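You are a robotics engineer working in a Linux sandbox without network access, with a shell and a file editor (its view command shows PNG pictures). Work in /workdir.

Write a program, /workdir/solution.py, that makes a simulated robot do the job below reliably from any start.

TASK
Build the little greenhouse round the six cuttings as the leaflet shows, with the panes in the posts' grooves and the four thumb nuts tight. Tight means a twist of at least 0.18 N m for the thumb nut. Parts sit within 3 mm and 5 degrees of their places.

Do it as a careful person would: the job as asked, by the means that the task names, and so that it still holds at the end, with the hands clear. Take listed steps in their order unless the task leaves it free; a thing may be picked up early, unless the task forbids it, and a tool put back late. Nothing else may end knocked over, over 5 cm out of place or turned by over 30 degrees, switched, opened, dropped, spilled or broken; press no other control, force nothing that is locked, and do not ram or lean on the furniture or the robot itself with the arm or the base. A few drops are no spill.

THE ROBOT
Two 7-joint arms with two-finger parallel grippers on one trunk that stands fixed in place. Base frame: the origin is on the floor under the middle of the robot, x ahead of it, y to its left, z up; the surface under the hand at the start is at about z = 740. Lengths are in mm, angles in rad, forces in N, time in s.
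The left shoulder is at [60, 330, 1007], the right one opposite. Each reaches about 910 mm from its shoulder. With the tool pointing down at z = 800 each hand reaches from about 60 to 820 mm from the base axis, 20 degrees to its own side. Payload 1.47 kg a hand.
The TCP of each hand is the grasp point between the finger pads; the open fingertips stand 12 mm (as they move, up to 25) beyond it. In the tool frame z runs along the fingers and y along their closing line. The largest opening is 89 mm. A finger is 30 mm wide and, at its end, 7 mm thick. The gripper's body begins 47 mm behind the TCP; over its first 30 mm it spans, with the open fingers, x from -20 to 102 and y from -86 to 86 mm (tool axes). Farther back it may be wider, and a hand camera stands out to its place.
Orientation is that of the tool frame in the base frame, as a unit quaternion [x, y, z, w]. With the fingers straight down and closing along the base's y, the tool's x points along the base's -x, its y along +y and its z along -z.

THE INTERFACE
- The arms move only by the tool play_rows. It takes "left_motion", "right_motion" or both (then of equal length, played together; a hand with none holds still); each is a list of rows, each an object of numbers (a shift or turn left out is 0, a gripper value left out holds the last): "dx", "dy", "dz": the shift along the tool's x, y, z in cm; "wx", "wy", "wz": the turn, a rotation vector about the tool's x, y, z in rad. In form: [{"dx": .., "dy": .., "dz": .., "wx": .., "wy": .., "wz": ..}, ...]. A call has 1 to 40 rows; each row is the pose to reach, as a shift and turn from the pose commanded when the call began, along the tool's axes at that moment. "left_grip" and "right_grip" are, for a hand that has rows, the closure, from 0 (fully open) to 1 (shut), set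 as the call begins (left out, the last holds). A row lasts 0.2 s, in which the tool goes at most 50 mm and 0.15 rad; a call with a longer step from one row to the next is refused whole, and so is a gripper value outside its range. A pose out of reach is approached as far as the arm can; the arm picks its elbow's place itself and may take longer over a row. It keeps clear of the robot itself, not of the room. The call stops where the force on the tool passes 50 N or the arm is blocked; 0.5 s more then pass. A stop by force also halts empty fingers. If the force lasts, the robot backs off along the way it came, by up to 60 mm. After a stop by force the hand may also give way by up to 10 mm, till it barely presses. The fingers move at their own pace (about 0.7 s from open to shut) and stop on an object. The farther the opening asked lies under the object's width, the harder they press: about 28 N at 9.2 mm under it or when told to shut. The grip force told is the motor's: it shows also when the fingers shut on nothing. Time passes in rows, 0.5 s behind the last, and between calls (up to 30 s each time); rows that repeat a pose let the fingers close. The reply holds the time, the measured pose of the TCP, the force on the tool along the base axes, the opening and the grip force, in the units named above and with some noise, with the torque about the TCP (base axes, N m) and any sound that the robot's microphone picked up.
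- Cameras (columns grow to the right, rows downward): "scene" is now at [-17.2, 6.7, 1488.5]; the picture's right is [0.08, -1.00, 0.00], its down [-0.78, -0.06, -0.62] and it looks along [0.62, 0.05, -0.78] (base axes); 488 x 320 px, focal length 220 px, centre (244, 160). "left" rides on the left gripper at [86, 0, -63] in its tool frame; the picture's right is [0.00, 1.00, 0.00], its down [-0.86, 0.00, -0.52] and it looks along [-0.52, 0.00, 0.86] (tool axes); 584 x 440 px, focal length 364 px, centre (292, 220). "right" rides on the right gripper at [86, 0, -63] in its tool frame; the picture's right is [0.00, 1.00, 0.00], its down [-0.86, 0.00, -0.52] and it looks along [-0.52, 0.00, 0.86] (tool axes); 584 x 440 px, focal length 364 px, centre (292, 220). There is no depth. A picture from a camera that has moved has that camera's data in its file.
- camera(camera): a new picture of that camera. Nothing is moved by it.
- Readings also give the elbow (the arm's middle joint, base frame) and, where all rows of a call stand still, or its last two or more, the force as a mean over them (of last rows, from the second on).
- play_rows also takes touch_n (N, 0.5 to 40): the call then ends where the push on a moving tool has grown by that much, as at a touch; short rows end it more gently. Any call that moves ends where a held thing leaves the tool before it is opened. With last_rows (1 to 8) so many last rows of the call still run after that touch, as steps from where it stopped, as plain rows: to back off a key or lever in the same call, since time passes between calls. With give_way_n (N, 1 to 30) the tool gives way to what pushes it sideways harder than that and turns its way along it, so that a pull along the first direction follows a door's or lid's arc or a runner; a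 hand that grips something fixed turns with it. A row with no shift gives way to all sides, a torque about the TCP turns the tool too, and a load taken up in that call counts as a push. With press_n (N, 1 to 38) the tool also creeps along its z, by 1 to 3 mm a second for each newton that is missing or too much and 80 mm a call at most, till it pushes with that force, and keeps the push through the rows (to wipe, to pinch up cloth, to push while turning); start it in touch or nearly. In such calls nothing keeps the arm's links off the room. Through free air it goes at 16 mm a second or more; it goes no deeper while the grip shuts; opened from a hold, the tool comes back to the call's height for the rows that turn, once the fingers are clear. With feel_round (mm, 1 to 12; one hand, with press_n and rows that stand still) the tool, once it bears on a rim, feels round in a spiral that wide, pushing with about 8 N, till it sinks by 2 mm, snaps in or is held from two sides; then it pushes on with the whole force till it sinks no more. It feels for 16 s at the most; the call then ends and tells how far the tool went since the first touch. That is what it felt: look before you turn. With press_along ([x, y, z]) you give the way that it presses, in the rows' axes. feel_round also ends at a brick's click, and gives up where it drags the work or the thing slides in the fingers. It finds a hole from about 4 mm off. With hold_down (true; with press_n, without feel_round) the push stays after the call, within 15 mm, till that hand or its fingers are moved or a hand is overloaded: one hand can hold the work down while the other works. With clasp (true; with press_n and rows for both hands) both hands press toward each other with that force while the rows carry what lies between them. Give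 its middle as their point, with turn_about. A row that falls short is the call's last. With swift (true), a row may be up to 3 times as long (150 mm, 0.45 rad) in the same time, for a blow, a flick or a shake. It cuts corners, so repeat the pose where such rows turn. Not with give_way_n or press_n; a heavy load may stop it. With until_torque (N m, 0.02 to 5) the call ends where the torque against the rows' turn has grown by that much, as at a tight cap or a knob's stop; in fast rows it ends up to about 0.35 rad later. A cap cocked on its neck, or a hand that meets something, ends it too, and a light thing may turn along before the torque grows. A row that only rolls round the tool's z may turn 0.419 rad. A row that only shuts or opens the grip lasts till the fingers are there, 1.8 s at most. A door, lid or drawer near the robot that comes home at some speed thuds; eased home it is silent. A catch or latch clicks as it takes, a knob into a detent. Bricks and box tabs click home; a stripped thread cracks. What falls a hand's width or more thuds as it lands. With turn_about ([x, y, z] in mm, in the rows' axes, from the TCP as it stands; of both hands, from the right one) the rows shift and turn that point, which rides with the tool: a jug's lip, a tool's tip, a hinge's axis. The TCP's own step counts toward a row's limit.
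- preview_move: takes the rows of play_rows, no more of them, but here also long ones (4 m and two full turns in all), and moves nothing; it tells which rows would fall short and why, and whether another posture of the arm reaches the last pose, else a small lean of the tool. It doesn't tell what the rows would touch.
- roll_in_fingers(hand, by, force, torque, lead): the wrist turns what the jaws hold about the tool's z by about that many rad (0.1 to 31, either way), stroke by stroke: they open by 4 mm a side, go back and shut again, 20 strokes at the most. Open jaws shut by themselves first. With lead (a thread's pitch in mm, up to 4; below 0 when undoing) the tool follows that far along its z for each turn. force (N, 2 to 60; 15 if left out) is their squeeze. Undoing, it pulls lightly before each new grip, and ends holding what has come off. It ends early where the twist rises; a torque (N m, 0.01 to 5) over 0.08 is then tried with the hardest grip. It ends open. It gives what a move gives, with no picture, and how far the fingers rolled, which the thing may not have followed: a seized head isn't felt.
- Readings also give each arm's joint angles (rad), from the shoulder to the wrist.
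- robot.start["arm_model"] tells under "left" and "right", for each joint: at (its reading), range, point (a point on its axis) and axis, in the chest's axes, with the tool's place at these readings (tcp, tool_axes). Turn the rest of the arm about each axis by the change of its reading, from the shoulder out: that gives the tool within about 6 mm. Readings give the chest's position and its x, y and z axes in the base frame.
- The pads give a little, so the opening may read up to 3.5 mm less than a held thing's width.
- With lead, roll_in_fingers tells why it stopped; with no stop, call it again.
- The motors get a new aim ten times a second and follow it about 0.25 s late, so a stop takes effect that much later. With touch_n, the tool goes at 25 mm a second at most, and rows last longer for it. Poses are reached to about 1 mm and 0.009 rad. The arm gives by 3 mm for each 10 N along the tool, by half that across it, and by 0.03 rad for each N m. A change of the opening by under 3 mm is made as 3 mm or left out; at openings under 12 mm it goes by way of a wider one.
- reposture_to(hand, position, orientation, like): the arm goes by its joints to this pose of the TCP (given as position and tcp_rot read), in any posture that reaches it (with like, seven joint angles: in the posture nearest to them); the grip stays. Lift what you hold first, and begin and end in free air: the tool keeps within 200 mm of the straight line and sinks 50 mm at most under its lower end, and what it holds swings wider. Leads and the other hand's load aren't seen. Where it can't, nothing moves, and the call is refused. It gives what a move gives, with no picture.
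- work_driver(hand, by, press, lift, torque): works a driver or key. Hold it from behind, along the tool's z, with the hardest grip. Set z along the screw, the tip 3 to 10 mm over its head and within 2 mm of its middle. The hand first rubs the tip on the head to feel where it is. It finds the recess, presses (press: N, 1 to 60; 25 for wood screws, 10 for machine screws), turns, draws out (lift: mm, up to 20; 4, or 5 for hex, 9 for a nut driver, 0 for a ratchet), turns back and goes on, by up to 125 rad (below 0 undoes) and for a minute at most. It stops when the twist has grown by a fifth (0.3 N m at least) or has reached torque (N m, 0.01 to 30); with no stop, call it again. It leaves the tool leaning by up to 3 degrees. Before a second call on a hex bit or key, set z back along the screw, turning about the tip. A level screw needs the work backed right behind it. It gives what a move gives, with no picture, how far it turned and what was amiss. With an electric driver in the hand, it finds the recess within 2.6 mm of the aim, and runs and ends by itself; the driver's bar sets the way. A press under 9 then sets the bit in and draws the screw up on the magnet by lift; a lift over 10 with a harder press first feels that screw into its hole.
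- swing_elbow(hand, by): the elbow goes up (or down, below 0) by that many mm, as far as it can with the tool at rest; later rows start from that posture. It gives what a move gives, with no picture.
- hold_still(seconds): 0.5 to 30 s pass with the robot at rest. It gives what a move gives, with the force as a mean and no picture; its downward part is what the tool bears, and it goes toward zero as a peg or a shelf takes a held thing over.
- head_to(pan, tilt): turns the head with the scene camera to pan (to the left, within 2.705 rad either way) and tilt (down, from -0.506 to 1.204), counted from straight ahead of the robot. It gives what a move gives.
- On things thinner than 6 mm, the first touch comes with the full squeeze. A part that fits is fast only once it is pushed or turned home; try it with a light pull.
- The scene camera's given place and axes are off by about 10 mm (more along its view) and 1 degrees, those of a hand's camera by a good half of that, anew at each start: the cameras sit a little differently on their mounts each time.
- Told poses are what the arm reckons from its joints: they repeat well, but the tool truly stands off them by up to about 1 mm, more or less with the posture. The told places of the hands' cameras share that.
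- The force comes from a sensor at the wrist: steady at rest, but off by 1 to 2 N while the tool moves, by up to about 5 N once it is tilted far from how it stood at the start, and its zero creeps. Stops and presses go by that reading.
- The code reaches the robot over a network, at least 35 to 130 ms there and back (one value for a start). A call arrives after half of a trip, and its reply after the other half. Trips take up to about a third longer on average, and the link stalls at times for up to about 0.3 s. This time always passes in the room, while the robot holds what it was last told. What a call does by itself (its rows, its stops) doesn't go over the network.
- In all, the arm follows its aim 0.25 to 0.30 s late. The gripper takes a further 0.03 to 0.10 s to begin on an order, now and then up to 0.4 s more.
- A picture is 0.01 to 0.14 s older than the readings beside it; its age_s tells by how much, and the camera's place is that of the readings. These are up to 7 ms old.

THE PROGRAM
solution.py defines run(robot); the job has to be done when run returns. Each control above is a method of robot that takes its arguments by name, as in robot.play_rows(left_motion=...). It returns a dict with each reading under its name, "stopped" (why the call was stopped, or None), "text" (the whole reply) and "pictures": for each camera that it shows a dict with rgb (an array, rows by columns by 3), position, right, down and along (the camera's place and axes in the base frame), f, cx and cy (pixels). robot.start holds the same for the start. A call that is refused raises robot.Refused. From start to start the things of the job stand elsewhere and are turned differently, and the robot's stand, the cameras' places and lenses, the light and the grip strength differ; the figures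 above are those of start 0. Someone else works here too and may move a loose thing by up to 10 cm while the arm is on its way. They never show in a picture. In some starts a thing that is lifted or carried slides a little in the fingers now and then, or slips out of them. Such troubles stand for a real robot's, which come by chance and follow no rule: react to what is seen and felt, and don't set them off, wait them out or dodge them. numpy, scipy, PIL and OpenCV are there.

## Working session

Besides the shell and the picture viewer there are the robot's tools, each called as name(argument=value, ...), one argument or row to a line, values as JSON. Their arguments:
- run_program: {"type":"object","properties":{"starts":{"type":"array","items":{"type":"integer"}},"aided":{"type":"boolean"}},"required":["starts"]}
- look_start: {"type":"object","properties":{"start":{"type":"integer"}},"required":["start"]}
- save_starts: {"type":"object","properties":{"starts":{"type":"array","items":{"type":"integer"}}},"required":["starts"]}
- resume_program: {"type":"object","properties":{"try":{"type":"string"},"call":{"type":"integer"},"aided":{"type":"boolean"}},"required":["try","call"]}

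Start 0 reads:
clock: 0.0
left_position: [430.6, 170.4, 996.8]
left_tcp_rot: [0.0, 1.0, 0.0, 0.0]
left_wrist_force: [0.0, 0.0, 0.0]
left_wrist_torque: [0.0, 0.0, 0.0]
left_grip_width: 88.7
left_grip_force: 0.1
left_joint angles: [0.679, -0.246, -0.248, 2.203, -0.065, 1.178, -2.679]
left_elbow: [50.9, 354.0, 1304.0]
right_position: [404.2, -226.9, 1040.5]
right_tcp_rot: [-0.001, 1.0, 0.0, 0.002]
right_wrist_force: [0.0, 0.0, 0.0]
right_wrist_torque: [0.0, 0.0, 0.0]
right_grip_width: 88.7
right_grip_force: 0.0
right_joint angles: [1.349, -0.656, -0.799, 2.204, -0.459, 1.44, -2.414]
right_elbow: [64.1, -484.1, 1260.9]
chest position: [0.2, 0.1, 1007.1]
chest axes: [[1.0, 0.0004, 0.0], [-0.0004, 1.0, 0.0], [0.0, 0.0, 1.0]]
head pan, tilt: [0.079, 0.897]
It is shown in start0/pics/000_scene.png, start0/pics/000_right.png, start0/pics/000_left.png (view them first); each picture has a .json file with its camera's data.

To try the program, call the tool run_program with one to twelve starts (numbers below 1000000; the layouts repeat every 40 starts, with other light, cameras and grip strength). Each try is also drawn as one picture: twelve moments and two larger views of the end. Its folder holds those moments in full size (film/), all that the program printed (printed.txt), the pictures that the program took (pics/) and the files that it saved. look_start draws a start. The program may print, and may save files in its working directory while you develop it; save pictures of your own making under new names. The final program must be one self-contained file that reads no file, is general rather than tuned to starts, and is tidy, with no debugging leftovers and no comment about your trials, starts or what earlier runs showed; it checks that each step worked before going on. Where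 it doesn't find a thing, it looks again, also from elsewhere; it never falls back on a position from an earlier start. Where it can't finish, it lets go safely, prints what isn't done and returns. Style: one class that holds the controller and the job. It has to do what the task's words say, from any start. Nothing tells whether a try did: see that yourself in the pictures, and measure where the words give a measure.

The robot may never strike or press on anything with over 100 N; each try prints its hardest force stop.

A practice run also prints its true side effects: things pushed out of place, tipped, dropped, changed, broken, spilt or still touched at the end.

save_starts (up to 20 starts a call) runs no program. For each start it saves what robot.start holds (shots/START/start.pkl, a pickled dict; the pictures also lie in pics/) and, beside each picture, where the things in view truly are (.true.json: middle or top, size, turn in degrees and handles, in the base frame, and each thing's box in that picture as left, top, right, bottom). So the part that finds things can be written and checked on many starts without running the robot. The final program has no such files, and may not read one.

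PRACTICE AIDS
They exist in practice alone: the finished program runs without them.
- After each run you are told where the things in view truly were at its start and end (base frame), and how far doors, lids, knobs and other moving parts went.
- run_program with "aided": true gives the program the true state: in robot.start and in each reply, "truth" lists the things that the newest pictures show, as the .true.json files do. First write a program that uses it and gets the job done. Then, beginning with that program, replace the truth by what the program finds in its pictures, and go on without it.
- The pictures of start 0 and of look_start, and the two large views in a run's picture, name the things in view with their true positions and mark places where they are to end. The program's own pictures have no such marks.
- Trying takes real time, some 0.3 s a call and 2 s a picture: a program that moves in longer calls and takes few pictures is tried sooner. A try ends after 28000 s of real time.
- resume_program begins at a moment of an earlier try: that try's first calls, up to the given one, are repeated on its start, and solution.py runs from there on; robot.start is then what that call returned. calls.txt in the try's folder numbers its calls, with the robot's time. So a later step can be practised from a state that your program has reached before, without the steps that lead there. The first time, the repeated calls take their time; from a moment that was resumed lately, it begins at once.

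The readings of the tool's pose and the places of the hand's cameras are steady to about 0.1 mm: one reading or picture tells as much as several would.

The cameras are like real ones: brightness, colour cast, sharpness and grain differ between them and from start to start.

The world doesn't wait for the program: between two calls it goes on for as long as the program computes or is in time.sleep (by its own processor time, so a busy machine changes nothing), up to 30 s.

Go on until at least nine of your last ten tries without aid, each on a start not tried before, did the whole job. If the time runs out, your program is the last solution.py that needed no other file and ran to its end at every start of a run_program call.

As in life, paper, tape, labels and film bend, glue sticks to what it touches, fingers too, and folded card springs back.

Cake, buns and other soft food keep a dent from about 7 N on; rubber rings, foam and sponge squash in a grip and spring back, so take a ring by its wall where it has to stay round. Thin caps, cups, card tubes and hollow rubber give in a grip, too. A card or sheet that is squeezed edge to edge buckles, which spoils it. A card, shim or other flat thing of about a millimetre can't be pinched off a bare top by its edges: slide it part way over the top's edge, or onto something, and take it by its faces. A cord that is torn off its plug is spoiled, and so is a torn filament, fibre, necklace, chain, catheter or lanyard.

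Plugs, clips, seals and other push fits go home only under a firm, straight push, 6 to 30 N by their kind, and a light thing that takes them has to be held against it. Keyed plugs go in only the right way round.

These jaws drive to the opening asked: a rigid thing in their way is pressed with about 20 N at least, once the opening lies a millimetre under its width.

```bash
cd /workdir; ls -laR . | head -50; cat start0/pics/*.json; nproc; free -g; python3 -c "import numpy, scipy, cv2, PIL; print(numpy.__version__, scipy.__version__, cv2.__version__, PIL.__version__)"; python3 --version
```

```text
.:
total 16
drwxr-xr-x  4 agent agent 4096 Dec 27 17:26 .
drwxr-xr-x 22 root  root  4096 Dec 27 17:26 ..
drwxr-xr-x  2 agent agent 4096 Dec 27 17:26 pics
drwxr-xr-x  3 agent agent 4096 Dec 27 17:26 start0

./pics:
total 8
drwxr-xr-x 2 agent agent 4096 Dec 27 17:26 .
drwxr-xr-x 4 agent agent 4096 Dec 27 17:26 ..

./start0:
total 12
drwxr-xr-x 3 agent agent 4096 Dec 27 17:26 .
drwxr-xr-x 4 agent agent 4096 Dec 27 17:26 ..
drwxr-xr-x 2 agent agent 4096 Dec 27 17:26 pics

./start0/pics:
total 968
drwxr-xr-x 2 agent agent   4096 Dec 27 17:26 .
drwxr-xr-x 3 agent agent   4096 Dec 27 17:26 ..
-rw-r--r-- 1 agent agent    192 Jan  1  1970 000_left.json
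-rw-r--r-- 1 agent agent 353983 Jan  1  1970 000_left.png
-rw-r--r-- 1 agent agent    193 Jan  1  1970 000_right.json
-rw-r--r-- 1 agent agent 371385 Jan  1  1970 000_right.png
-rw-r--r-- 1 agent agent    194 Jan  1  1970 000_scene.json
-rw-r--r-- 1 agent agent 241144 Jan  1  1970 000_scene.png
{"position": [344.4, 170.4, 1060.9], "right": [-0.0006, 1.0, 0.0003], "down": [0.8558, 0.0004, 0.5173], "along": [0.5173, 0.0006, -0.8558], "f": 364.4, "cx": 292.0, "cy": 220.0, "age_s": 0.04}{"position": [318.3, -227.1, 1103.0], "right": [-0.0012, 1.0, 0.001], "down": [0.8537, 0.0005, 0.5209], "along": [0.5209, 0.0014, -0.8537], "f": 364.4, "cx": 292.0, "cy": 220.0, "age_s": 0.019}{"position": [-17.2, 6.7, 1488.5], "right": [0.0791, -0.9969, 0.0], "down": [-0.7792, -0.0619, -0.6237], "along": [0.6218, 0.0494, -0.7816], "f": 220.0, "cx": 244.0, "cy": 160.0, "age_s": 0.037}2
               total        used        free      shared  buff/cache   available
Mem:               3           0           3           0           0           3
Swap:              0           0           0
2.3.5 1.16.1 4.12.0 12.3.0
Python 3.13.15
```

View /workdir/start0/pics/000_scene.png

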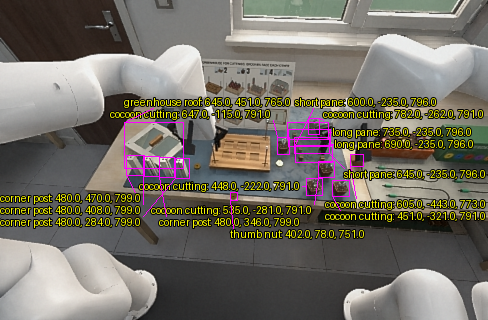

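View /workdir/start0/pics/000_right.png

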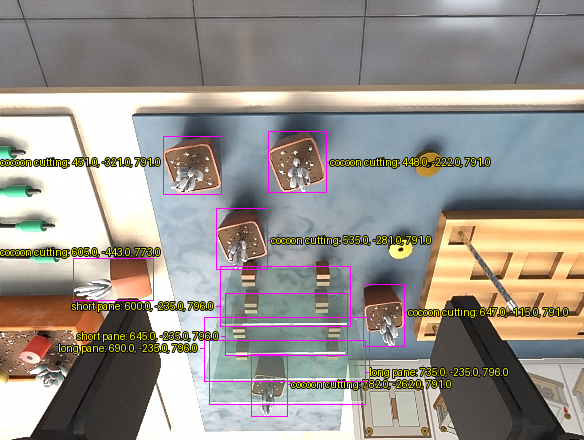

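View /workdir/start0/pics/000_left.png

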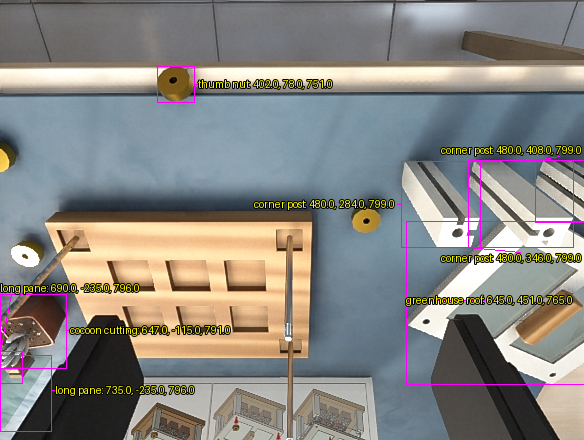

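save_starts(
  starts=[0,1,2,3,4,5,6,7,8,9,10,11,12,13,14,15,16,17,18,19],
)

```text
shots/0: start.pkl, pics/000_scene.true.json, pics/000_right.true.json, pics/000_left.true.json
shots/1: start.pkl, pics/000_scene.true.json, pics/000_right.true.json, pics/000_left.true.json
shots/2: start.pkl, pics/000_scene.true.json, pics/000_right.true.json, pics/000_left.true.json
shots/3: start.pkl, pics/000_scene.true.json, pics/000_right.true.json, pics/000_left.true.json
shots/4: start.pkl, pics/000_scene.true.json, pics/000_right.true.json, pics/000_left.true.json
shots/5: start.pkl, pics/000_scene.true.json, pics/000_right.true.json, pics/000_left.true.json
shots/6: start.pkl, pics/000_scene.true.json, pics/000_right.true.json, pics/000_left.true.json
shots/7: start.pkl, pics/000_scene.true.json, pics/000_right.true.json, pics/000_left.true.json
shots/8: start.pkl, pics/000_scene.true.json, pics/000_right.true.json, pics/000_left.true.json
shots/9: start.pkl, pics/000_scene.true.json, pics/000_right.true.json, pics/000_left.true.json
shots/10: start.pkl, pics/000_scene.true.json, pics/000_right.true.json, pics/000_left.true.json
shots/11: start.pkl, pics/000_scene.true.json, pics/000_right.true.json, pics/000_left.true.json
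shots/12: start.pkl, pics/000_scene.true.json, pics/000_right.true.json, pics/000_left.true.json
shots/13: start.pkl, pics/000_scene.true.json, pics/000_right.true.json, pics/000_left.true.json
shots/14: start.pkl, pics/000_scene.true.json, pics/000_right.true.json, pics/000_left.true.json
shots/15: start.pkl, pics/000_scene.true.json, pics/000_right.true.json, pics/000_left.true.json
shots/16: start.pkl, pics/000_scene.true.json, pics/000_right.true.json, pics/000_left.true.json
shots/17: start.pkl, pics/000_scene.true.json, pics/000_right.true.json, pics/000_left.true.json
shots/18: start.pkl, pics/000_scene.true.json, pics/000_right.true.json, pics/000_left.true.json
shots/19: start.pkl, pics/000_scene.true.json, pics/000_right.true.json, pics/000_left.true.json
```

look_start(
  start=1,
)

```text
clock: 0.0
left_position: [387.8, 54.0, 1095.2]
left_tcp_rot: [0.0, 1.0, 0.0, 0.0]
left_wrist_force: [0.0, 0.0, 0.0]
left_wrist_torque: [0.0, 0.0, 0.0]
left_grip_width: 88.8
left_grip_force: 0.0
left_joint angles: [0.618, -0.166, 0.075, 1.852, 0.012, 1.456, -2.454]
left_elbow: [60.0, 324.9, 1305.1]
right_position: [403.3, -317.0, 1075.4]
right_tcp_rot: [-0.001, 1.0, 0.001, 0.0]
right_wrist_force: [0.0, 0.0, 0.0]
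right_wrist_torque: [0.0, 0.0, 0.0]
right_grip_width: 88.8
right_grip_force: 0.0
right_joint angles: [1.031, -0.665, -0.702, 2.147, -0.41, 1.538, -2.684]
right_elbow: [12.0, -475.9, 1262.2]
chest position: [-0.1, -0.1, 1007.2]
chest axes: [[1.0, 0.0004, 0.0], [-0.0004, 1.0, 0.0], [0.0, 0.0, 1.0]]
head pan, tilt: [-0.105, 0.846]
pictures: runs/002_start1/pics/000_scene.png, runs/002_start1/pics/000_right.png, runs/002_start1/pics/000_left.png
```

```bash
cd /workdir; ls; ls -R shots/0; cat shots/0/pics/000_scene.true.json; echo; cat shots/0/pics/000_left.true.json; echo; cat shots/0/pics/000_right.true.json
```

```text
pics
runs
shots
start0
shots/0:
pics
start.pkl

shots/0/pics:
000_left.json
000_left.png
000_left.true.json
000_right.json
000_right.png
000_right.true.json
000_scene.json
000_scene.png
000_scene.true.json
{"time_s": 0.0, "things": [{"name": "cocoon cutting", "centre": [448.0, -222.0, 791.0], "size": [46.0, 46.0, 84.0], "yaw": -71.0, "tilt": 0, "foot_top_z": [749.0, 833.0], "box": [306, 178, 322, 195]}, {"name": "cocoon cutting", "centre": [605.0, -443.0, 773.0], "size": [46.0, 46.0, 84.0], "yaw": -92.0, "tilt": 66, "foot_top_z": [735.0, 810.0], "box": [350, 154, 363, 166]}, {"name": "cocoon cutting", "centre": [647.0, -115.0, 791.0], "size": [46.0, 46.0, 84.0], "yaw": -80.0, "tilt": 0, "foot_top_z": [749.0, 833.0], "box": [277, 137, 289, 154]}, {"name": "cocoon cutting", "centre": [451.0, -321.0, 791.0], "size": [46.0, 46.0, 84.0], "yaw": -171.0, "tilt": 0, "foot_top_z": [749.0, 833.0], "box": [332, 180, 349, 196]}, {"name": "cocoon cutting", "centre": [535.0, -281.0, 791.0], "size": [46.0, 46.0, 84.0], "yaw": 105.0, "tilt": 0, "foot_top_z": [749.0, 833.0], "box": [318, 161, 334, 177]}, {"name": "cocoon cutting", "centre": [782.0, -262.0, 791.0], "size":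 [46.0, 46.0, 84.0], "yaw": -102.0, "tilt": 0, "foot_top_z": [749.0, 833.0], "box": [308, 118, 319, 134]}, {"name": "corner post", "centre": [480.0, 470.0, 799.0], "size": [24.0, 24.0, 100.0], "yaw": 0.0, "tilt": 0, "foot_top_z": [749.0, 849.0], "box": [126, 155, 144, 175]}, {"name": "corner post", "centre": [480.0, 408.0, 799.0], "size": [24.0, 24.0, 100.0], "yaw": -180.0, "tilt": 0, "foot_top_z": [749.0, 849.0], "box": [143, 156, 159, 176]}, {"name": "corner post", "centre": [480.0, 346.0, 799.0], "size": [24.0, 24.0, 100.0], "yaw": -90.0, "tilt": 0, "foot_top_z": [749.0, 849.0], "box": [159, 157, 174, 177]}, {"name": "corner post", "centre": [480.0, 284.0, 799.0], "size": [24.0, 24.0, 100.0], "yaw": 90.0, "tilt": 0, "foot_top_z": [749.0, 849.0], "box": [175, 158, 189, 178]}, {"name": "long pane", "centre": [735.0, -235.0, 796.0], "size": [191.0, 3.0, 94.0], "yaw": -90.0, "tilt": 0, "foot_top_z": [749.0, 843.0], "box": [287, 122, 329, 139]}, {"name": "long pane", "centre": [690.0, -235.0, 796.0], "size": [191.0, 3.0, 94.0], "yaw": -90.0, "tilt": 0, "foot_top_z": [749.0, 843.0], "box": [288, 129, 331, 146]}, {"name": "short pane", "centre": [645.0, -235.0, 796.0], "size": [135.0, 3.0, 94.0], "yaw": -90.0, "tilt": 0, "foot_top_z": [749.0, 843.0], "box": [294, 137, 329, 153]}, {"name": "short pane", "centre": [600.0, -235.0, 796.0], "size": [135.0, 3.0, 94.0], "yaw": -90.0, "tilt": 0, "foot_top_z": [749.0, 843.0], "box": [295, 145, 332, 162]}, {"name": "greenhouse roof", "centre": [645.0, 451.0, 765.0], "size": [236.0, 180.0, 32.0], "yaw": -118.0, "tilt": 0, "foot_top_z": [749.0, 781.0], "box": [124, 122, 183, 168]}, {"name": "thumb nut", "centre": [402.0, 78.0, 751.0], "size": [27.0, 27.0, 13.0], "yaw": 154.0, "tilt": 49, "foot_top_z": [733.0, 769.0], "box": [230, 192, 237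, 200]}]}
{"time_s": 0.0, "things": [{"name": "cocoon cutting", "centre": [448.0, -222.0, 791.0], "size": [46.0, 46.0, 84.0], "yaw": -71.0, "tilt": 0, "foot_top_z": [749.0, 833.0]}, {"name": "cocoon cutting", "centre": [605.0, -443.0, 773.0], "size": [46.0, 46.0, 84.0], "yaw": -92.0, "tilt": 66, "foot_top_z": [735.0, 810.0]}, {"name": "cocoon cutting", "centre": [647.0, -115.0, 791.0], "size": [46.0, 46.0, 84.0], "yaw": -80.0, "tilt": 0, "foot_top_z": [749.0, 833.0], "box": [0, 294, 66, 368]}, {"name": "cocoon cutting", "centre": [451.0, -321.0, 791.0], "size": [46.0, 46.0, 84.0], "yaw": -171.0, "tilt": 0, "foot_top_z": [749.0, 833.0]}, {"name": "cocoon cutting", "centre": [535.0, -281.0, 791.0], "size": [46.0, 46.0, 84.0], "yaw": 105.0, "tilt": 0, "foot_top_z": [749.0, 833.0]}, {"name": "cocoon cutting", "centre": [782.0, -262.0, 791.0], "size": [46.0, 46.0, 84.0], "yaw": -102.0, "tilt": 0, "foot_top_z": [749.0, 833.0]}, {"name": "corner post", "centre": [480.0, 470.0, 799.0], "size": [24.0, 24.0, 100.0], "yaw": 0.0, "tilt": 0, "foot_top_z": [749.0, 849.0]}, {"name": "corner post", "centre": [480.0, 408.0, 799.0], "size": [24.0, 24.0, 100.0], "yaw": -180.0, "tilt": 0, "foot_top_z": [749.0, 849.0], "box": [535, 160, 584, 222]}, {"name": "corner post", "centre": [480.0, 346.0, 799.0], "size": [24.0, 24.0, 100.0], "yaw": -90.0, "tilt": 0, "foot_top_z": [749.0, 849.0], "box": [468, 160, 573, 247]}, {"name": "corner post", "centre": [480.0, 284.0, 799.0], "size": [24.0, 24.0, 100.0], "yaw": 90.0, "tilt": 0, "foot_top_z": [749.0, 849.0], "box": [401, 161, 480, 247]}, {"name": "long pane", "centre": [735.0, -235.0, 796.0], "size": [191.0, 3.0, 94.0], "yaw": -90.0, "tilt": 0, "foot_top_z": [749.0, 843.0], "box": [0, 355, 51, 431]}, {"name": "long pane", "centre": [690.0, -235.0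, 796.0], "size": [191.0, 3.0, 94.0], "yaw": -90.0, "tilt": 0, "foot_top_z": [749.0, 843.0], "box": [0, 348, 23, 383]}, {"name": "short pane", "centre": [645.0, -235.0, 796.0], "size": [135.0, 3.0, 94.0], "yaw": -90.0, "tilt": 0, "foot_top_z": [749.0, 843.0]}, {"name": "short pane", "centre": [600.0, -235.0, 796.0], "size": [135.0, 3.0, 94.0], "yaw": -90.0, "tilt": 0, "foot_top_z": [749.0, 843.0]}, {"name": "greenhouse roof", "centre": [645.0, 451.0, 765.0], "size": [236.0, 180.0, 32.0], "yaw": -118.0, "tilt": 0, "foot_top_z": [749.0, 781.0], "box": [406, 221, 584, 384]}, {"name": "thumb nut", "centre": [402.0, 78.0, 751.0], "size": [27.0, 27.0, 13.0], "yaw": 154.0, "tilt": 49, "foot_top_z": [733.0, 769.0], "box": [157, 66, 194, 102]}]}
{"time_s": 0.0, "things": [{"name": "cocoon cutting", "centre": [448.0, -222.0, 791.0], "size": [46.0, 46.0, 84.0], "yaw": -71.0, "tilt": 0, "foot_top_z": [749.0, 833.0], "box": [268, 131, 326, 192]}, {"name": "cocoon cutting", "centre": [605.0, -443.0, 773.0], "size": [46.0, 46.0, 84.0], "yaw": -92.0, "tilt": 66, "foot_top_z": [735.0, 810.0], "box": [73, 258, 153, 300]}, {"name": "cocoon cutting", "centre": [647.0, -115.0, 791.0], "size": [46.0, 46.0, 84.0], "yaw": -80.0, "tilt": 0, "foot_top_z": [749.0, 833.0], "box": [363, 284, 404, 346]}, {"name": "cocoon cutting", "centre": [451.0, -321.0, 791.0], "size": [46.0, 46.0, 84.0], "yaw": -171.0, "tilt": 0, "foot_top_z": [749.0, 833.0], "box": [163, 136, 221, 194]}, {"name": "cocoon cutting", "centre": [535.0, -281.0, 791.0], "size": [46.0, 46.0, 84.0], "yaw": 105.0, "tilt": 0, "foot_top_z": [749.0, 833.0], "box": [216, 208, 267, 269]}, {"name": "cocoon cutting", "centre": [782.0, -262.0, 791.0], "size": [46.0, 46.0, 84.0], "yaw": -102.0, "tilt": 0, "foot_top_z": [749.0, 833.0], "box": [251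, 354, 287, 416]}, {"name": "corner post", "centre": [480.0, 470.0, 799.0], "size": [24.0, 24.0, 100.0], "yaw": 0.0, "tilt": 0, "foot_top_z": [749.0, 849.0]}, {"name": "corner post", "centre": [480.0, 408.0, 799.0], "size": [24.0, 24.0, 100.0], "yaw": -180.0, "tilt": 0, "foot_top_z": [749.0, 849.0]}, {"name": "corner post", "centre": [480.0, 346.0, 799.0], "size": [24.0, 24.0, 100.0], "yaw": -90.0, "tilt": 0, "foot_top_z": [749.0, 849.0]}, {"name": "corner post", "centre": [480.0, 284.0, 799.0], "size": [24.0, 24.0, 100.0], "yaw": 90.0, "tilt": 0, "foot_top_z": [749.0, 849.0]}, {"name": "long pane", "centre": [735.0, -235.0, 796.0], "size": [191.0, 3.0, 94.0], "yaw": -90.0, "tilt": 0, "foot_top_z": [749.0, 843.0], "box": [209, 340, 365, 404]}, {"name": "long pane", "centre": [690.0, -235.0, 796.0], "size": [191.0, 3.0, 94.0], "yaw": -90.0, "tilt": 0, "foot_top_z": [749.0, 843.0], "box": [204, 317, 368, 381]}, {"name": "short pane", "centre": [645.0, -235.0, 796.0], "size": [135.0, 3.0, 94.0], "yaw": -90.0, "tilt": 0, "foot_top_z": [749.0, 843.0], "box": [225, 293, 347, 355]}, {"name": "short pane", "centre": [600.0, -235.0, 796.0], "size": [135.0, 3.0, 94.0], "yaw": -90.0, "tilt": 0, "foot_top_z": [749.0, 843.0], "box": [220, 266, 350, 326]}, {"name": "greenhouse roof", "centre": [645.0, 451.0, 765.0], "size": [236.0, 180.0, 32.0], "yaw": -118.0, "tilt": 0, "foot_top_z": [749.0, 781.0]}, {"name": "thumb nut", "centre": [402.0, 78.0, 751.0], "size": [27.0, 27.0, 13.0], "yaw": 154.0, "tilt": 49, "foot_top_z": [733.0, 769.0]}]}
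```

View /workdir/runs/002_start1/pics/000_scene.png

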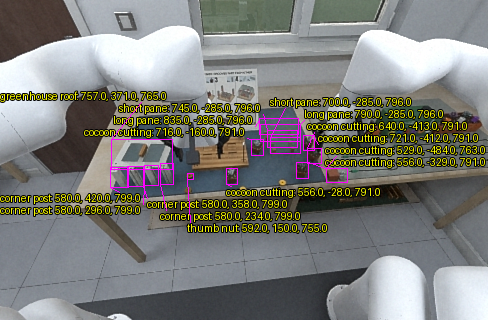

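save_starts(
  starts=[20,21,22,23,24,25,26,27,28,29,30,31,32,33,34,35,36,37,38,39],
)

```text
shots/20: start.pkl, pics/000_scene.true.json, pics/000_right.true.json, pics/000_left.true.json
shots/21: start.pkl, pics/000_scene.true.json, pics/000_right.true.json, pics/000_left.true.json
shots/22: start.pkl, pics/000_scene.true.json, pics/000_right.true.json, pics/000_left.true.json
shots/23: start.pkl, pics/000_scene.true.json, pics/000_right.true.json, pics/000_left.true.json
shots/24: start.pkl, pics/000_scene.true.json, pics/000_right.true.json, pics/000_left.true.json
shots/25: start.pkl, pics/000_scene.true.json, pics/000_right.true.json, pics/000_left.true.json
shots/26: start.pkl, pics/000_scene.true.json, pics/000_right.true.json, pics/000_left.true.json
shots/27: start.pkl, pics/000_scene.true.json, pics/000_right.true.json, pics/000_left.true.json
shots/28: start.pkl, pics/000_scene.true.json, pics/000_right.true.json, pics/000_left.true.json
shots/29: start.pkl, pics/000_scene.true.json, pics/000_right.true.json, pics/000_left.true.json
shots/30: start.pkl, pics/000_scene.true.json, pics/000_right.true.json, pics/000_left.true.json
shots/31: start.pkl, pics/000_scene.true.json, pics/000_right.true.json, pics/000_left.true.json
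shots/32: start.pkl, pics/000_scene.true.json, pics/000_right.true.json, pics/000_left.true.json
shots/33: start.pkl, pics/000_scene.true.json, pics/000_right.true.json, pics/000_left.true.json
shots/34: start.pkl, pics/000_scene.true.json, pics/000_right.true.json, pics/000_left.true.json
shots/35: start.pkl, pics/000_scene.true.json, pics/000_right.true.json, pics/000_left.true.json
shots/36: start.pkl, pics/000_scene.true.json, pics/000_right.true.json, pics/000_left.true.json
shots/37: start.pkl, pics/000_scene.true.json, pics/000_right.true.json, pics/000_left.true.json
shots/38: start.pkl, pics/000_scene.true.json, pics/000_right.true.json, pics/000_left.true.json
shots/39: start.pkl, pics/000_scene.true.json, pics/000_right.true.json, pics/000_left.true.json
```

```bash
cd /workdir; python3 -c "
import pickle, json
d=pickle.load(open('shots/0/start.pkl','rb'))
for k,v in d.items():
    if k=='pictures':
        for c,p in v.items(): print(c, {kk:(vv if kk!='rgb' else vv.shape) for kk,vv in p.items()})
    else: print(k, repr(v))
"
for s in 0 1 2 3 4 5 6 7; do echo "== $s"; python3 -c "
import json
for t in json.load(open('shots/$s/pics/000_scene.true.json'))['things']:
    print(t['name'], t['centre'], t['yaw'], t['tilt'], t['size'], {k:v for k,v in t.items() if k not in ('name','centre','yaw','tilt','size','box','foot_top_z')})
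"; done
```

```text
stopped None
text 'clock: 0.0\nleft_position: [430.6, 170.4, 996.8]\nleft_tcp_rot: [0.0, 1.0, 0.0, 0.0]\nleft_wrist_force: [0.0, 0.0, 0.0]\nleft_wrist_torque: [0.0, 0.0, 0.0]\nleft_grip_width: 88.7\nleft_grip_force: 0.1\nleft_joint angles: [0.679, -0.246, -0.248, 2.203, -0.065, 1.178, -2.679]\nleft_elbow: [50.9, 354.0, 1304.0]\nright_position: [404.2, -226.9, 1040.5]\nright_tcp_rot: [-0.001, 1.0, 0.0, 0.002]\nright_wrist_force: [0.0, 0.0, 0.0]\nright_wrist_torque: [0.0, 0.0, 0.0]\nright_grip_width: 88.7\nright_grip_force: 0.0\nright_joint angles: [1.349, -0.656, -0.799, 2.204, -0.459, 1.44, -2.414]\nright_elbow: [64.1, -484.1, 1260.9]\nchest position: [0.2, 0.1, 1007.1]\nchest axes: [[1.0, 0.0004, 0.0], [-0.0004, 1.0, 0.0], [0.0, 0.0, 1.0]]\nhead pan, tilt: [0.079, 0.897]'
clock 0.0
left_position [430.6, 170.4, 996.8]
left_tcp_rot [0.0, 1.0, 0.0, 0.0]
left_wrist_force [0.0, 0.0, 0.0]
left_wrist_torque [0.0, 0.0, 0.0]
left_grip_width 88.7
left_grip_force 0.1
left_joint angles [0.679, -0.246, -0.248, 2.203, -0.065, 1.178, -2.679]
left_elbow [50.9, 354.0, 1304.0]
right_position [404.2, -226.9, 1040.5]
right_tcp_rot [-0.001, 1.0, 0.0, 0.002]
right_wrist_force [0.0, 0.0, 0.0]
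right_wrist_torque [0.0, 0.0, 0.0]
right_grip_width 88.7
right_grip_force 0.0
right_joint angles [1.349, -0.656, -0.799, 2.204, -0.459, 1.44, -2.414]
right_elbow [64.1, -484.1, 1260.9]
chest position [0.2, 0.1, 1007.1]
chest axes [[1.0, 0.0004, 0.0], [-0.0004, 1.0, 0.0], [0.0, 0.0, 1.0]]
head pan, tilt [0.079, 0.897]
scene {'position': array([ -17.2,    6.7, 1488.5]), 'right': array([ 0.0791, -0.9969,  0.    ]), 'down': array([-0.7792, -0.0619, -0.6237]), 'along': array([ 0.6218,  0.0494, -0.7816]), 'f': 220.0, 'cx': 244.0, 'cy': 160.0, 'age_s': 0.037, 'rgb': (320, 488, 3)}
right {'position': array([ 318.3, -227.1, 1103. ]), 'right': array([-0.0012,  1.    ,  0.001 ]), 'down': array([8.537e-01, 5.000e-04, 5.209e-01]), 'along': array([ 0.5209,  0.0014, -0.8537]), 'f': 364.4, 'cx': 292.0, 'cy': 220.0, 'age_s': 0.019, 'rgb': (440, 584, 3)}
left {'position': array([ 344.4,  170.4, 1060.9]), 'right': array([-6.e-04,  1.e+00,  3.e-04]), 'down': array([8.558e-01, 4.000e-04, 5.173e-01]), 'along': array([ 5.173e-01,  6.000e-04, -8.558e-01]), 'f': 364.4, 'cx': 292.0, 'cy': 220.0, 'age_s': 0.04, 'rgb': (440, 584, 3)}
arm_model {'left': {'at': [0.67911, -0.24592, -0.24871, 2.2033, -0.06493, 1.17845, -2.67873], 'range': [[-3.05433, 3.05433], [-2.02458, 2.05949], [-3.05433, 3.05433], [-0.05236, 3.15905], [-3.05433, 3.05433], [-1.65806, 3.10669], [-3.05433, 3.05433]], 'point': [[60.0, 330.0, 0.0], [60.0, 330.0, 0.0], [4.5, 374.8, 284.2], [51.0, 353.9, 296.6], [362.9, 204.0, 236.8], [362.9, 204.0, 236.8], [430.9, 170.1, 139.8]], 'axis': [[0.0, 0.0, -1.0], [0.6281, 0.7781, 0.0], [0.1895, -0.1529, -0.9699], [0.4231, 0.9041, -0.0599], [-0.8267, 0.4122, 0.383], [0.4463, 0.8949, 0.0], [0.0005, -0.0003, 1.0]], 'slides': [False, False, False, False, False, False, False], 'tcp': [430.8, 170.1,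 -10.0], 'tool_axes': [[-1.0, -0.0002, 0.0005], [-0.0002, 1.0, 0.0003], [-0.0005, 0.0003, -1.0]]}, 'right': {'at': [1.34966, -0.65659, -0.79884, 2.20505, -0.45867, 1.44077, -2.41379], 'range': [[-3.05433, 3.05433], [-2.02458, 2.05949], [-3.05433, 3.05433], [-0.05236, 3.15905], [-3.05433, 3.05433], [-1.65806, 3.10669], [-3.05433, 3.05433]], 'point': [[60.0, -330.0, 0.0], [60.0, -330.0, 0.0], [20.8, -504.5, 232.1], [63.8, -484.5, 254.4], [346.6, -277.9, 280.1], [346.6, -277.9, 280.1], [403.7, -227.2, 183.4]], 'axis': [[0.0, 0.0, 1.0], [-0.9756, 0.2193, 0.0], [-0.1339, -0.5956, 0.792], [-0.5561, 0.7067, 0.4374], [0.7401, 0.6605, -0.1263], [-0.666, 0.7459, -0.0019], [0.0038, 0.0009, -1.0]], 'slides': [False, False, False, False, False, False, False], 'tcp': [404.3, -227.1, 33.6], 'tool_axes': [[-1.0, -0.0011, -0.0038], [-0.0011, 1.0, 0.0009], [0.0038, 0.0009, -1.0]]}}
== 0
cocoon cutting [448.0, -222.0, 791.0] -71.0 0 [46.0, 46.0, 84.0] {}
cocoon cutting [605.0, -443.0, 773.0] -92.0 66 [46.0, 46.0, 84.0] {}
cocoon cutting [647.0, -115.0, 791.0] -80.0 0 [46.0, 46.0, 84.0] {}
cocoon cutting [451.0, -321.0, 791.0] -171.0 0 [46.0, 46.0, 84.0] {}
cocoon cutting [535.0, -281.0, 791.0] 105.0 0 [46.0, 46.0, 84.0] {}
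cocoon cutting [782.0, -262.0, 791.0] -102.0 0 [46.0, 46.0, 84.0] {}
corner post [480.0, 470.0, 799.0] 0.0 0 [24.0, 24.0, 100.0] {}
corner post [480.0, 408.0, 799.0] -180.0 0 [24.0, 24.0, 100.0] {}
corner post [480.0, 346.0, 799.0] -90.0 0 [24.0, 24.0, 100.0] {}
corner post [480.0, 284.0, 799.0] 90.0 0 [24.0, 24.0, 100.0] {}
long pane [735.0, -235.0, 796.0] -90.0 0 [191.0, 3.0, 94.0] {}
long pane [690.0, -235.0, 796.0] -90.0 0 [191.0, 3.0, 94.0] {}
short pane [645.0, -235.0, 796.0] -90.0 0 [135.0, 3.0, 94.0] {}
short pane [600.0, -235.0, 796.0] -90.0 0 [135.0, 3.0, 94.0] {}
greenhouse roof [645.0, 451.0, 765.0] -118.0 0 [236.0, 180.0, 32.0] {}
thumb nut [402.0, 78.0, 751.0] 154.0 49 [27.0, 27.0, 13.0] {}
== 1
cocoon cutting [556.0, -28.0, 791.0] 178.0 0 [46.0, 46.0, 84.0] {}
cocoon cutting [556.0, -329.0, 791.0] -105.0 0 [46.0, 46.0, 84.0] {}
cocoon cutting [721.0, -412.0, 791.0] 66.0 0 [46.0, 46.0, 84.0] {}
cocoon cutting [529.0, -484.0, 763.0] -94.0 83 [46.0, 46.0, 84.0] {}
cocoon cutting [640.0, -413.0, 791.0] -66.0 0 [46.0, 46.0, 84.0] {}
cocoon cutting [716.0, -160.0, 791.0] -36.0 0 [46.0, 46.0, 84.0] {}
corner post [580.0, 420.0, 799.0] 0.0 0 [24.0, 24.0, 100.0] {}
corner post [580.0, 358.0, 799.0] -180.0 0 [24.0, 24.0, 100.0] {}
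corner post [580.0, 296.0, 799.0] -90.0 0 [24.0, 24.0, 100.0] {}
corner post [580.0, 234.0, 799.0] 90.0 0 [24.0, 24.0, 100.0] {}
long pane [835.0, -285.0, 796.0] -90.0 0 [191.0, 3.0, 94.0] {}
long pane [790.0, -285.0, 796.0] -90.0 0 [191.0, 3.0, 94.0] {}
short pane [745.0, -285.0, 796.0] -90.0 0 [135.0, 3.0, 94.0] {}
short pane [700.0, -285.0, 796.0] -90.0 0 [135.0, 3.0, 94.0] {}
greenhouse roof [757.0, 371.0, 765.0] 82.0 0 [236.0, 180.0, 32.0] {}
thumb nut [592.0, 150.0, 755.0] 94.0 0 [27.0, 27.0, 13.0] {}
== 2
cocoon cutting [535.0, -75.0, 791.0] -74.0 0 [46.0, 46.0, 84.0] {}
cocoon cutting [555.0, -240.0, 791.0] 0.0 0 [46.0, 46.0, 84.0] {}
cocoon cutting [533.0, -413.0, 785.0] 21.0 19 [46.0, 46.0, 84.0] {}
cocoon cutting [676.0, -117.0, 791.0] 179.0 0 [46.0, 46.0, 84.0] {}
cocoon cutting [606.0, -371.0, 791.0] 76.0 0 [46.0, 46.0, 84.0] {}
cocoon cutting [686.0, -354.0, 791.0] 76.0 0 [46.0, 46.0, 84.0] {}
corner post [580.0, 470.0, 799.0] 0.0 0 [24.0, 24.0, 100.0] {}
corner post [580.0, 408.0, 799.0] -180.0 0 [24.0, 24.0, 100.0] {}
corner post [580.0, 346.0, 799.0] -90.0 0 [24.0, 24.0, 100.0] {}
corner post [580.0, 284.0, 799.0] 90.0 0 [24.0, 24.0, 100.0] {}
long pane [835.0, -235.0, 796.0] -90.0 0 [191.0, 3.0, 94.0] {}
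long pane [790.0, -235.0, 796.0] -90.0 0 [191.0, 3.0, 94.0] {}
short pane [745.0, -235.0, 796.0] -90.0 0 [135.0, 3.0, 94.0] {}
short pane [700.0, -235.0, 796.0] -90.0 0 [135.0, 3.0, 94.0] {}
greenhouse roof [764.0, 457.0, 765.0] 4.0 0 [236.0, 180.0, 32.0] {}
thumb nut [744.0, 320.0, 755.0] -111.0 0 [27.0, 27.0, 13.0] {}
== 3
cocoon cutting [546.0, -219.0, 791.0] 6.0 0 [46.0, 46.0, 84.0] {}
cocoon cutting [569.0, -318.0, 791.0] -103.0 0 [46.0, 46.0, 84.0] {}
cocoon cutting [739.0, -399.0, 791.0] 53.0 0 [46.0, 46.0, 84.0] {}
cocoon cutting [678.0, -179.0, 791.0] -9.0 0 [46.0, 46.0, 84.0] {}
cocoon cutting [541.0, -486.0, 763.0] 94.0 83 [46.0, 46.0, 84.0] {}
cocoon cutting [636.0, -288.0, 791.0] -83.0 0 [46.0, 46.0, 84.0] {}
corner post [580.0, 420.0, 799.0] 0.0 0 [24.0, 24.0, 100.0] {}
corner post [580.0, 358.0, 799.0] -180.0 0 [24.0, 24.0, 100.0] {}
corner post [580.0, 296.0, 799.0] -90.0 0 [24.0, 24.0, 100.0] {}
corner post [580.0, 234.0, 799.0] 90.0 0 [24.0, 24.0, 100.0] {}
long pane [835.0, -285.0, 796.0] -90.0 0 [191.0, 3.0, 94.0] {}
long pane [790.0, -285.0, 796.0] -90.0 0 [191.0, 3.0, 94.0] {}
short pane [745.0, -285.0, 796.0] -90.0 0 [135.0, 3.0, 94.0] {}
short pane [700.0, -285.0, 796.0] -90.0 0 [135.0, 3.0, 94.0] {}
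greenhouse roof [733.0, 244.0, 765.0] -1.0 0 [236.0, 180.0, 32.0] {}
thumb nut [503.0, -82.0, 751.0] 101.0 49 [27.0, 27.0, 13.0] {}
== 4
cocoon cutting [679.0, -542.0, 772.0] -86.0 69 [46.0, 46.0, 84.0] {}
cocoon cutting [539.0, -186.0, 791.0] -117.0 0 [46.0, 46.0, 84.0] {}
cocoon cutting [570.0, -452.0, 791.0] -180.0 0 [46.0, 46.0, 84.0] {}
cocoon cutting [648.0, -218.0, 791.0] -56.0 0 [46.0, 46.0, 84.0] {}
cocoon cutting [568.0, -348.0, 791.0] -79.0 0 [46.0, 46.0, 84.0] {}
cocoon cutting [555.0, -266.0, 791.0] -19.0 0 [46.0, 46.0, 84.0] {}
corner post [580.0, 370.0, 799.0] 0.0 0 [24.0, 24.0, 100.0] {}
corner post [580.0, 308.0, 799.0] -180.0 0 [24.0, 24.0, 100.0] {}
corner post [580.0, 246.0, 799.0] -90.0 0 [24.0, 24.0, 100.0] {}
corner post [580.0, 184.0, 799.0] 90.0 0 [24.0, 24.0, 100.0] {}
long pane [835.0, -335.0, 796.0] -90.0 0 [191.0, 3.0, 94.0] {}
long pane [790.0, -335.0, 796.0] -90.0 0 [191.0, 3.0, 94.0] {}
short pane [745.0, -335.0, 796.0] -90.0 0 [135.0, 3.0, 94.0] {}
short pane [700.0, -335.0, 796.0] -90.0 0 [135.0, 3.0, 94.0] {}
greenhouse roof [758.0, 361.0, 765.0] -16.0 0 [236.0, 180.0, 32.0] {}
thumb nut [545.0, -28.0, 755.0] 104.0 0 [27.0, 27.0, 13.0] {}
== 5
cocoon cutting [595.0, -404.0, 791.0] -163.0 0 [46.0, 46.0, 84.0] {}
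cocoon cutting [702.0, -223.0, 791.0] 16.0 0 [46.0, 46.0, 84.0] {}
cocoon cutting [558.0, -502.0, 787.0] 141.0 20 [46.0, 46.0, 84.0] {}
cocoon cutting [620.0, -216.0, 791.0] 178.0 0 [46.0, 46.0, 84.0] {}
cocoon cutting [563.0, -321.0, 791.0] -156.0 0 [46.0, 46.0, 84.0] {}
cocoon cutting [702.0, -467.0, 791.0] -55.0 0 [46.0, 46.0, 84.0] {}
corner post [580.0, 370.0, 799.0] 0.0 0 [24.0, 24.0, 100.0] {}
corner post [580.0, 308.0, 799.0] -180.0 0 [24.0, 24.0, 100.0] {}
corner post [580.0, 246.0, 799.0] -90.0 0 [24.0, 24.0, 100.0] {}
corner post [580.0, 184.0, 799.0] 90.0 0 [24.0, 24.0, 100.0] {}
long pane [835.0, -335.0, 796.0] -90.0 0 [191.0, 3.0, 94.0] {}
long pane [790.0, -335.0, 796.0] -90.0 0 [191.0, 3.0, 94.0] {}
short pane [745.0, -335.0, 796.0] -90.0 0 [135.0, 3.0, 94.0] {}
short pane [700.0, -335.0, 796.0] -90.0 0 [135.0, 3.0, 94.0] {}
greenhouse roof [785.0, 326.0, 765.0] 159.0 0 [236.0, 180.0, 32.0] {}
thumb nut [520.0, 48.0, 755.0] -15.0 0 [27.0, 27.0, 13.0] {}
== 6
cocoon cutting [476.0, 193.0, 791.0] 54.0 0 [46.0, 46.0, 84.0] {}
cocoon cutting [564.0, -210.0, 791.0] 77.0 0 [46.0, 46.0, 84.0] {}
cocoon cutting [513.0, -303.0, 791.0] -172.0 0 [46.0, 46.0, 84.0] {}
cocoon cutting [571.0, -70.0, 791.0] 78.0 0 [46.0, 46.0, 84.0] {}
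cocoon cutting [660.0, -332.0, 791.0] -177.0 0 [46.0, 46.0, 84.0] {}
cocoon cutting [832.0, -192.0, 791.0] -76.0 0 [46.0, 46.0, 84.0] {}
corner post [530.0, 520.0, 799.0] 0.0 0 [24.0, 24.0, 100.0] {}
corner post [530.0, 458.0, 799.0] 180.0 0 [24.0, 24.0, 100.0] {}
corner post [530.0, 396.0, 799.0] -90.0 0 [24.0, 24.0, 100.0] {}
corner post [530.0, 334.0, 799.0] 90.0 0 [24.0, 24.0, 100.0] {}
long pane [785.0, -185.0, 796.0] -90.0 0 [191.0, 3.0, 94.0] {}
long pane [740.0, -185.0, 796.0] -90.0 0 [191.0, 3.0, 94.0] {}
short pane [695.0, -185.0, 796.0] -90.0 0 [135.0, 3.0, 94.0] {}
short pane [650.0, -185.0, 796.0] -90.0 0 [135.0, 3.0, 94.0] {}
greenhouse roof [707.0, 505.0, 765.0] 98.0 0 [236.0, 180.0, 32.0] {}
thumb nut [452.0, 335.0, 750.0] -108.0 42 [27.0, 27.0, 13.0] {}
== 7
cocoon cutting [481.0, -87.0, 791.0] 55.0 0 [46.0, 46.0, 84.0] {}
cocoon cutting [507.0, 18.0, 791.0] 117.0 0 [46.0, 46.0, 84.0] {}
cocoon cutting [679.0, -410.0, 786.0] 44.0 13 [46.0, 46.0, 84.0] {}
cocoon cutting [567.0, -131.0, 791.0] -3.0 0 [46.0, 46.0, 84.0] {}
cocoon cutting [852.0, -289.0, 791.0] 134.0 0 [46.0, 46.0, 84.0] {}
cocoon cutting [558.0, -347.0, 791.0] -76.0 0 [46.0, 46.0, 84.0] {}
corner post [530.0, 470.0, 799.0] 0.0 0 [24.0, 24.0, 100.0] {}
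corner post [530.0, 408.0, 799.0] -180.0 0 [24.0, 24.0, 100.0] {}
corner post [530.0, 346.0, 799.0] -90.0 0 [24.0, 24.0, 100.0] {}
corner post [530.0, 284.0, 799.0] 90.0 0 [24.0, 24.0, 100.0] {}
long pane [785.0, -235.0, 796.0] -90.0 0 [191.0, 3.0, 94.0] {}
long pane [740.0, -235.0, 796.0] -90.0 0 [191.0, 3.0, 94.0] {}
short pane [695.0, -235.0, 796.0] -90.0 0 [135.0, 3.0, 94.0] {}
short pane [650.0, -235.0, 796.0] -90.0 0 [135.0, 3.0, 94.0] {}
greenhouse roof [702.0, 470.0, 765.0] 32.0 0 [236.0, 180.0, 32.0] {}
thumb nut [707.0, -104.0, 755.0] 120.0 0 [27.0, 27.0, 13.0] {}
```

```bash
cd /workdir; mkdir -p v; cat > summ.py <<'E'
import json,sys
for s in range(40):
    th={}
    allt=[]
    for c in ('scene','left','right'):
        for t in json.load(open(f'shots/{s}/pics/000_{c}.true.json'))['things']:
            th[(t['name'],tuple(t['centre']))]=t
    T=list(th.values())
    p=[t for t in T if t['name']=='corner post']
    pn=[t for t in T if 'pane' in t['name']]
    r=[t for t in T if 'roof' in t['name']]
    n=[t for t in T if 'nut' in t['name']]
    c=[t for t in T if 'cutting' in t['name']]
    f=lambda t:'(%d,%d,%d y%d t%d)'%(*t['centre'],t['yaw'],t['tilt'])
    print(s,'post',f(p[0]),len(p),'pane',f(pn[0]),len(pn),'roof',[f(t) for t in r],'nut',[f(t) for t in n],'ncut',len(c),'tilted',[f(t) for t in c if t['tilt']>0], set(t['name'] for t in T)-{'corner post','long pane','short pane','greenhouse roof','thumb nut','cocoon cutting'})
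E
python3 summ.py
python3 -c "
from PIL import Image
for s in (0,1):
  for c in ('scene','left','right'):
    im=Image.open(f'shots/{s}/pics/000_{c}.png'); k=3 if c=='scene' else 2
    im.resize((im.width*k,im.height*k),Image.LANCZOS).save(f'v/s{s}_{c}.png')
"
```

```text
0 post (480,470,799 y0 t0) 4 pane (735,-235,796 y-90 t0) 4 roof ['(645,451,765 y-118 t0)'] nut ['(402,78,751 y154 t49)'] ncut 6 tilted ['(605,-443,773 y-92 t66)'] set()
1 post (580,420,799 y0 t0) 4 pane (835,-285,796 y-90 t0) 4 roof ['(757,371,765 y82 t0)'] nut ['(592,150,755 y94 t0)'] ncut 6 tilted ['(529,-484,763 y-94 t83)'] set()
2 post (580,470,799 y0 t0) 4 pane (835,-235,796 y-90 t0) 4 roof ['(764,457,765 y4 t0)'] nut ['(744,320,755 y-111 t0)'] ncut 6 tilted ['(533,-413,785 y21 t19)'] set()
3 post (580,420,799 y0 t0) 4 pane (835,-285,796 y-90 t0) 4 roof ['(733,244,765 y-1 t0)'] nut ['(503,-82,751 y101 t49)'] ncut 6 tilted ['(541,-486,763 y94 t83)'] set()
4 post (580,370,799 y0 t0) 4 pane (835,-335,796 y-90 t0) 4 roof ['(758,361,765 y-16 t0)'] nut ['(545,-28,755 y104 t0)'] ncut 6 tilted ['(679,-542,772 y-86 t69)'] set()
5 post (580,370,799 y0 t0) 4 pane (835,-335,796 y-90 t0) 4 roof ['(785,326,765 y159 t0)'] nut ['(520,48,755 y-15 t0)'] ncut 6 tilted ['(558,-502,787 y141 t20)'] set()
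6 post (530,520,799 y0 t0) 4 pane (785,-185,796 y-90 t0) 4 roof ['(707,505,765 y98 t0)'] nut ['(452,335,750 y-108 t42)'] ncut 6 tilted [] set()
7 post (530,470,799 y0 t0) 4 pane (785,-235,796 y-90 t0) 4 roof ['(702,470,765 y32 t0)'] nut ['(707,-104,755 y120 t0)'] ncut 6 tilted ['(679,-410,786 y44 t13)'] set()
8 post (530,370,799 y0 t0) 4 pane (785,-335,796 y-90 t0) 4 roof ['(731,332,765 y-109 t0)'] nut ['(617,122,755 y-15 t0)'] ncut 6 tilted ['(494,-545,773 y-92 t67)'] set()
9 post (580,370,799 y0 t0) 4 pane (835,-335,796 y-90 t0) 4 roof ['(722,280,765 y-90 t0)'] nut ['(528,149,755 y163 t0)'] ncut 6 tilted ['(667,-513,785 y-35 t20)'] set()
10 post (480,370,799 y0 t0) 4 pane (735,-335,796 y-90 t0) 4 roof ['(725,305,765 y178 t0)'] nut ['(413,162,755 y-103 t0)'] ncut 6 tilted [] set()
11 post (480,470,799 y0 t0) 4 pane (735,-235,796 y-90 t0) 4 roof ['(645,365,765 y-90 t0)'] nut ['(459,217,755 y-172 t0)'] ncut 6 tilted [] set()
12 post (580,370,799 y0 t0) 4 pane (835,-335,796 y-90 t0) 4 roof ['(763,331,765 y-32 t0)'] nut ['(502,245,750 y-106 t43)'] ncut 6 tilted [] set()
13 post (530,420,799 y0 t0) 4 pane (785,-285,796 y-90 t0) 4 roof ['(743,379,765 y-95 t0)'] nut ['(463,-4,755 y45 t0)'] ncut 6 tilted ['(509,-492,772 y-163 t70)'] set()
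14 post (430,320,799 y0 t0) 4 pane (685,-385,796 y-90 t0) 4 roof ['(595,215,765 y-90 t0)'] nut ['(353,-227,751 y29 t50)'] ncut 6 tilted [] set()
15 post (530,520,799 y0 t0) 4 pane (785,-185,796 y-90 t0) 4 roof ['(695,415,765 y-90 t0)'] nut ['(453,114,751 y87 t46)'] ncut 6 tilted [] set()
16 post (480,420,799 y0 t0) 4 pane (735,-285,796 y-90 t0) 4 roof ['(659,378,765 y95 t0)'] nut ['(523,224,755 y95 t0)'] ncut 6 tilted ['(641,-479,763 y16 t83)'] set()
17 post (530,520,799 y0 t0) 4 pane (785,-185,796 y-90 t0) 4 roof ['(708,510,765 y-16 t0)'] nut ['(681,312,755 y-34 t0)'] ncut 6 tilted [] set()
18 post (580,470,799 y0 t0) 4 pane (835,-235,796 y-90 t0) 4 roof ['(766,437,765 y-58 t0)'] nut ['(680,218,755 y174 t0)'] ncut 6 tilted ['(640,-431,763 y-85 t83)'] set()
19 post (480,520,799 y0 t0) 4 pane (735,-185,796 y-90 t0) 4 roof ['(662,488,765 y172 t0)'] nut ['(414,526,755 y101 t0)'] ncut 6 tilted ['(548,-389,771 y-21 t72)'] set()
20 post (430,320,799 y0 t0) 4 pane (685,-385,796 y-90 t0) 4 roof ['(585,300,765 y89 t0)'] nut ['(373,-225,755 y-70 t0)'] ncut 6 tilted ['(458,-565,785 y51 t18)'] set()
21 post (530,420,799 y0 t0) 4 pane (785,-285,796 y-90 t0) 4 roof ['(695,315,765 y-90 t0)'] nut ['(509,184,755 y-15 t0)'] ncut 6 tilted [] set()
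22 post (430,520,799 y0 t0) 4 pane (685,-185,796 y-90 t0) 4 roof ['(568,535,765 y100 t0)'] nut ['(652,328,755 y11 t0)'] ncut 6 tilted [] set()
23 post (430,370,799 y0 t0) 4 pane (685,-335,796 y-90 t0) 4 roof ['(585,326,765 y75 t0)'] nut ['(476,120,755 y-95 t0)'] ncut 6 tilted ['(465,-543,773 y-5 t66)'] set()
24 post (580,470,799 y0 t0) 4 pane (835,-235,796 y-90 t0) 4 roof ['(818,432,765 y-165 t0)'] nut ['(502,324,750 y-26 t43)'] ncut 6 tilted ['(745,-413,785 y30 t20)', '(648,-410,786 y44 t13)'] set()
25 post (480,320,799 y0 t0) 4 pane (735,-385,796 y-90 t0) 4 roof ['(645,215,765 y-90 t0)'] nut ['(466,20,755 y-75 t0)'] ncut 6 tilted [] set()
26 post (430,520,799 y0 t0) 4 pane (685,-185,796 y-90 t0) 4 roof ['(601,491,765 y-127 t0)'] nut ['(351,157,748 y21 t20)'] ncut 6 tilted [] set()
27 post (580,370,799 y0 t0) 4 pane (835,-335,796 y-90 t0) 4 roof ['(795,327,765 y152 t0)'] nut ['(574,96,755 y13 t0)'] ncut 6 tilted ['(553,-539,773 y13 t67)'] set()
28 post (430,470,799 y0 t0) 4 pane (685,-235,796 y-90 t0) 4 roof ['(609,455,765 y-37 t0)'] nut ['(353,406,752 y-71 t59)'] ncut 6 tilted ['(514,-429,763 y14 t83)'] set()
29 post (530,370,799 y0 t0) 4 pane (785,-335,796 y-90 t0) 4 roof ['(695,265,765 y-90 t0)'] nut ['(451,-117,750 y-163 t43)'] ncut 6 tilted [] set()
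30 post (480,370,799 y0 t0) 4 pane (735,-335,796 y-90 t0) 4 roof ['(651,298,765 y-89 t0)'] nut ['(482,-78,755 y145 t0)'] ncut 6 tilted ['(588,-545,773 y-88 t67)'] set()
31 post (430,420,799 y0 t0) 4 pane (685,-285,796 y-90 t0) 4 roof ['(604,396,765 y135 t0)'] nut ['(522,200,755 y-5 t0)'] ncut 6 tilted [] set()
32 post (430,370,799 y0 t0) 4 pane (685,-335,796 y-90 t0) 4 roof ['(597,301,765 y9 t0)'] nut ['(651,153,755 y-74 t0)'] ncut 6 tilted [] set()
33 post (430,420,799 y0 t0) 4 pane (685,-285,796 y-90 t0) 4 roof ['(638,400,765 y53 t0)'] nut ['(388,304,755 y157 t0)'] ncut 6 tilted ['(429,-465,785 y30 t18)', '(494,-463,785 y-124 t23)'] set()
34 post (480,520,799 y0 t0) 4 pane (735,-185,796 y-90 t0) 4 roof ['(645,415,765 y-90 t0)'] nut ['(484,226,755 y-81 t0)'] ncut 6 tilted [] set()
35 post (530,470,799 y0 t0) 4 pane (785,-235,796 y-90 t0) 4 roof ['(727,455,765 y162 t0)'] nut ['(489,215,755 y17 t0)'] ncut 6 tilted ['(508,-415,785 y-72 t17)'] set()
36 post (430,470,799 y0 t0) 4 pane (685,-235,796 y-90 t0) 4 roof ['(616,451,765 y49 t0)'] nut ['(658,259,755 y-22 t0)'] ncut 6 tilted ['(404,-443,763 y178 t83)', '(488,-442,763 y90 t83)'] set()
37 post (530,470,799 y0 t0) 4 pane (785,-235,796 y-90 t0) 4 roof ['(708,412,765 y-179 t0)'] nut ['(480,163,755 y44 t0)'] ncut 6 tilted ['(548,-429,763 y-82 t83)', '(629,-433,771 y74 t69)'] set()
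38 post (430,370,799 y0 t0) 4 pane (685,-335,796 y-90 t0) 4 roof ['(649,335,765 y38 t0)'] nut ['(486,152,755 y29 t0)'] ncut 6 tilted [] set()
39 post (580,320,799 y0 t0) 4 pane (835,-385,796 y-90 t0) 4 roof ['(745,215,765 y-90 t0)'] nut ['(622,243,755 y-20 t0)'] ncut 6 tilted ['(527,-591,773 y-15 t65)'] set()
```

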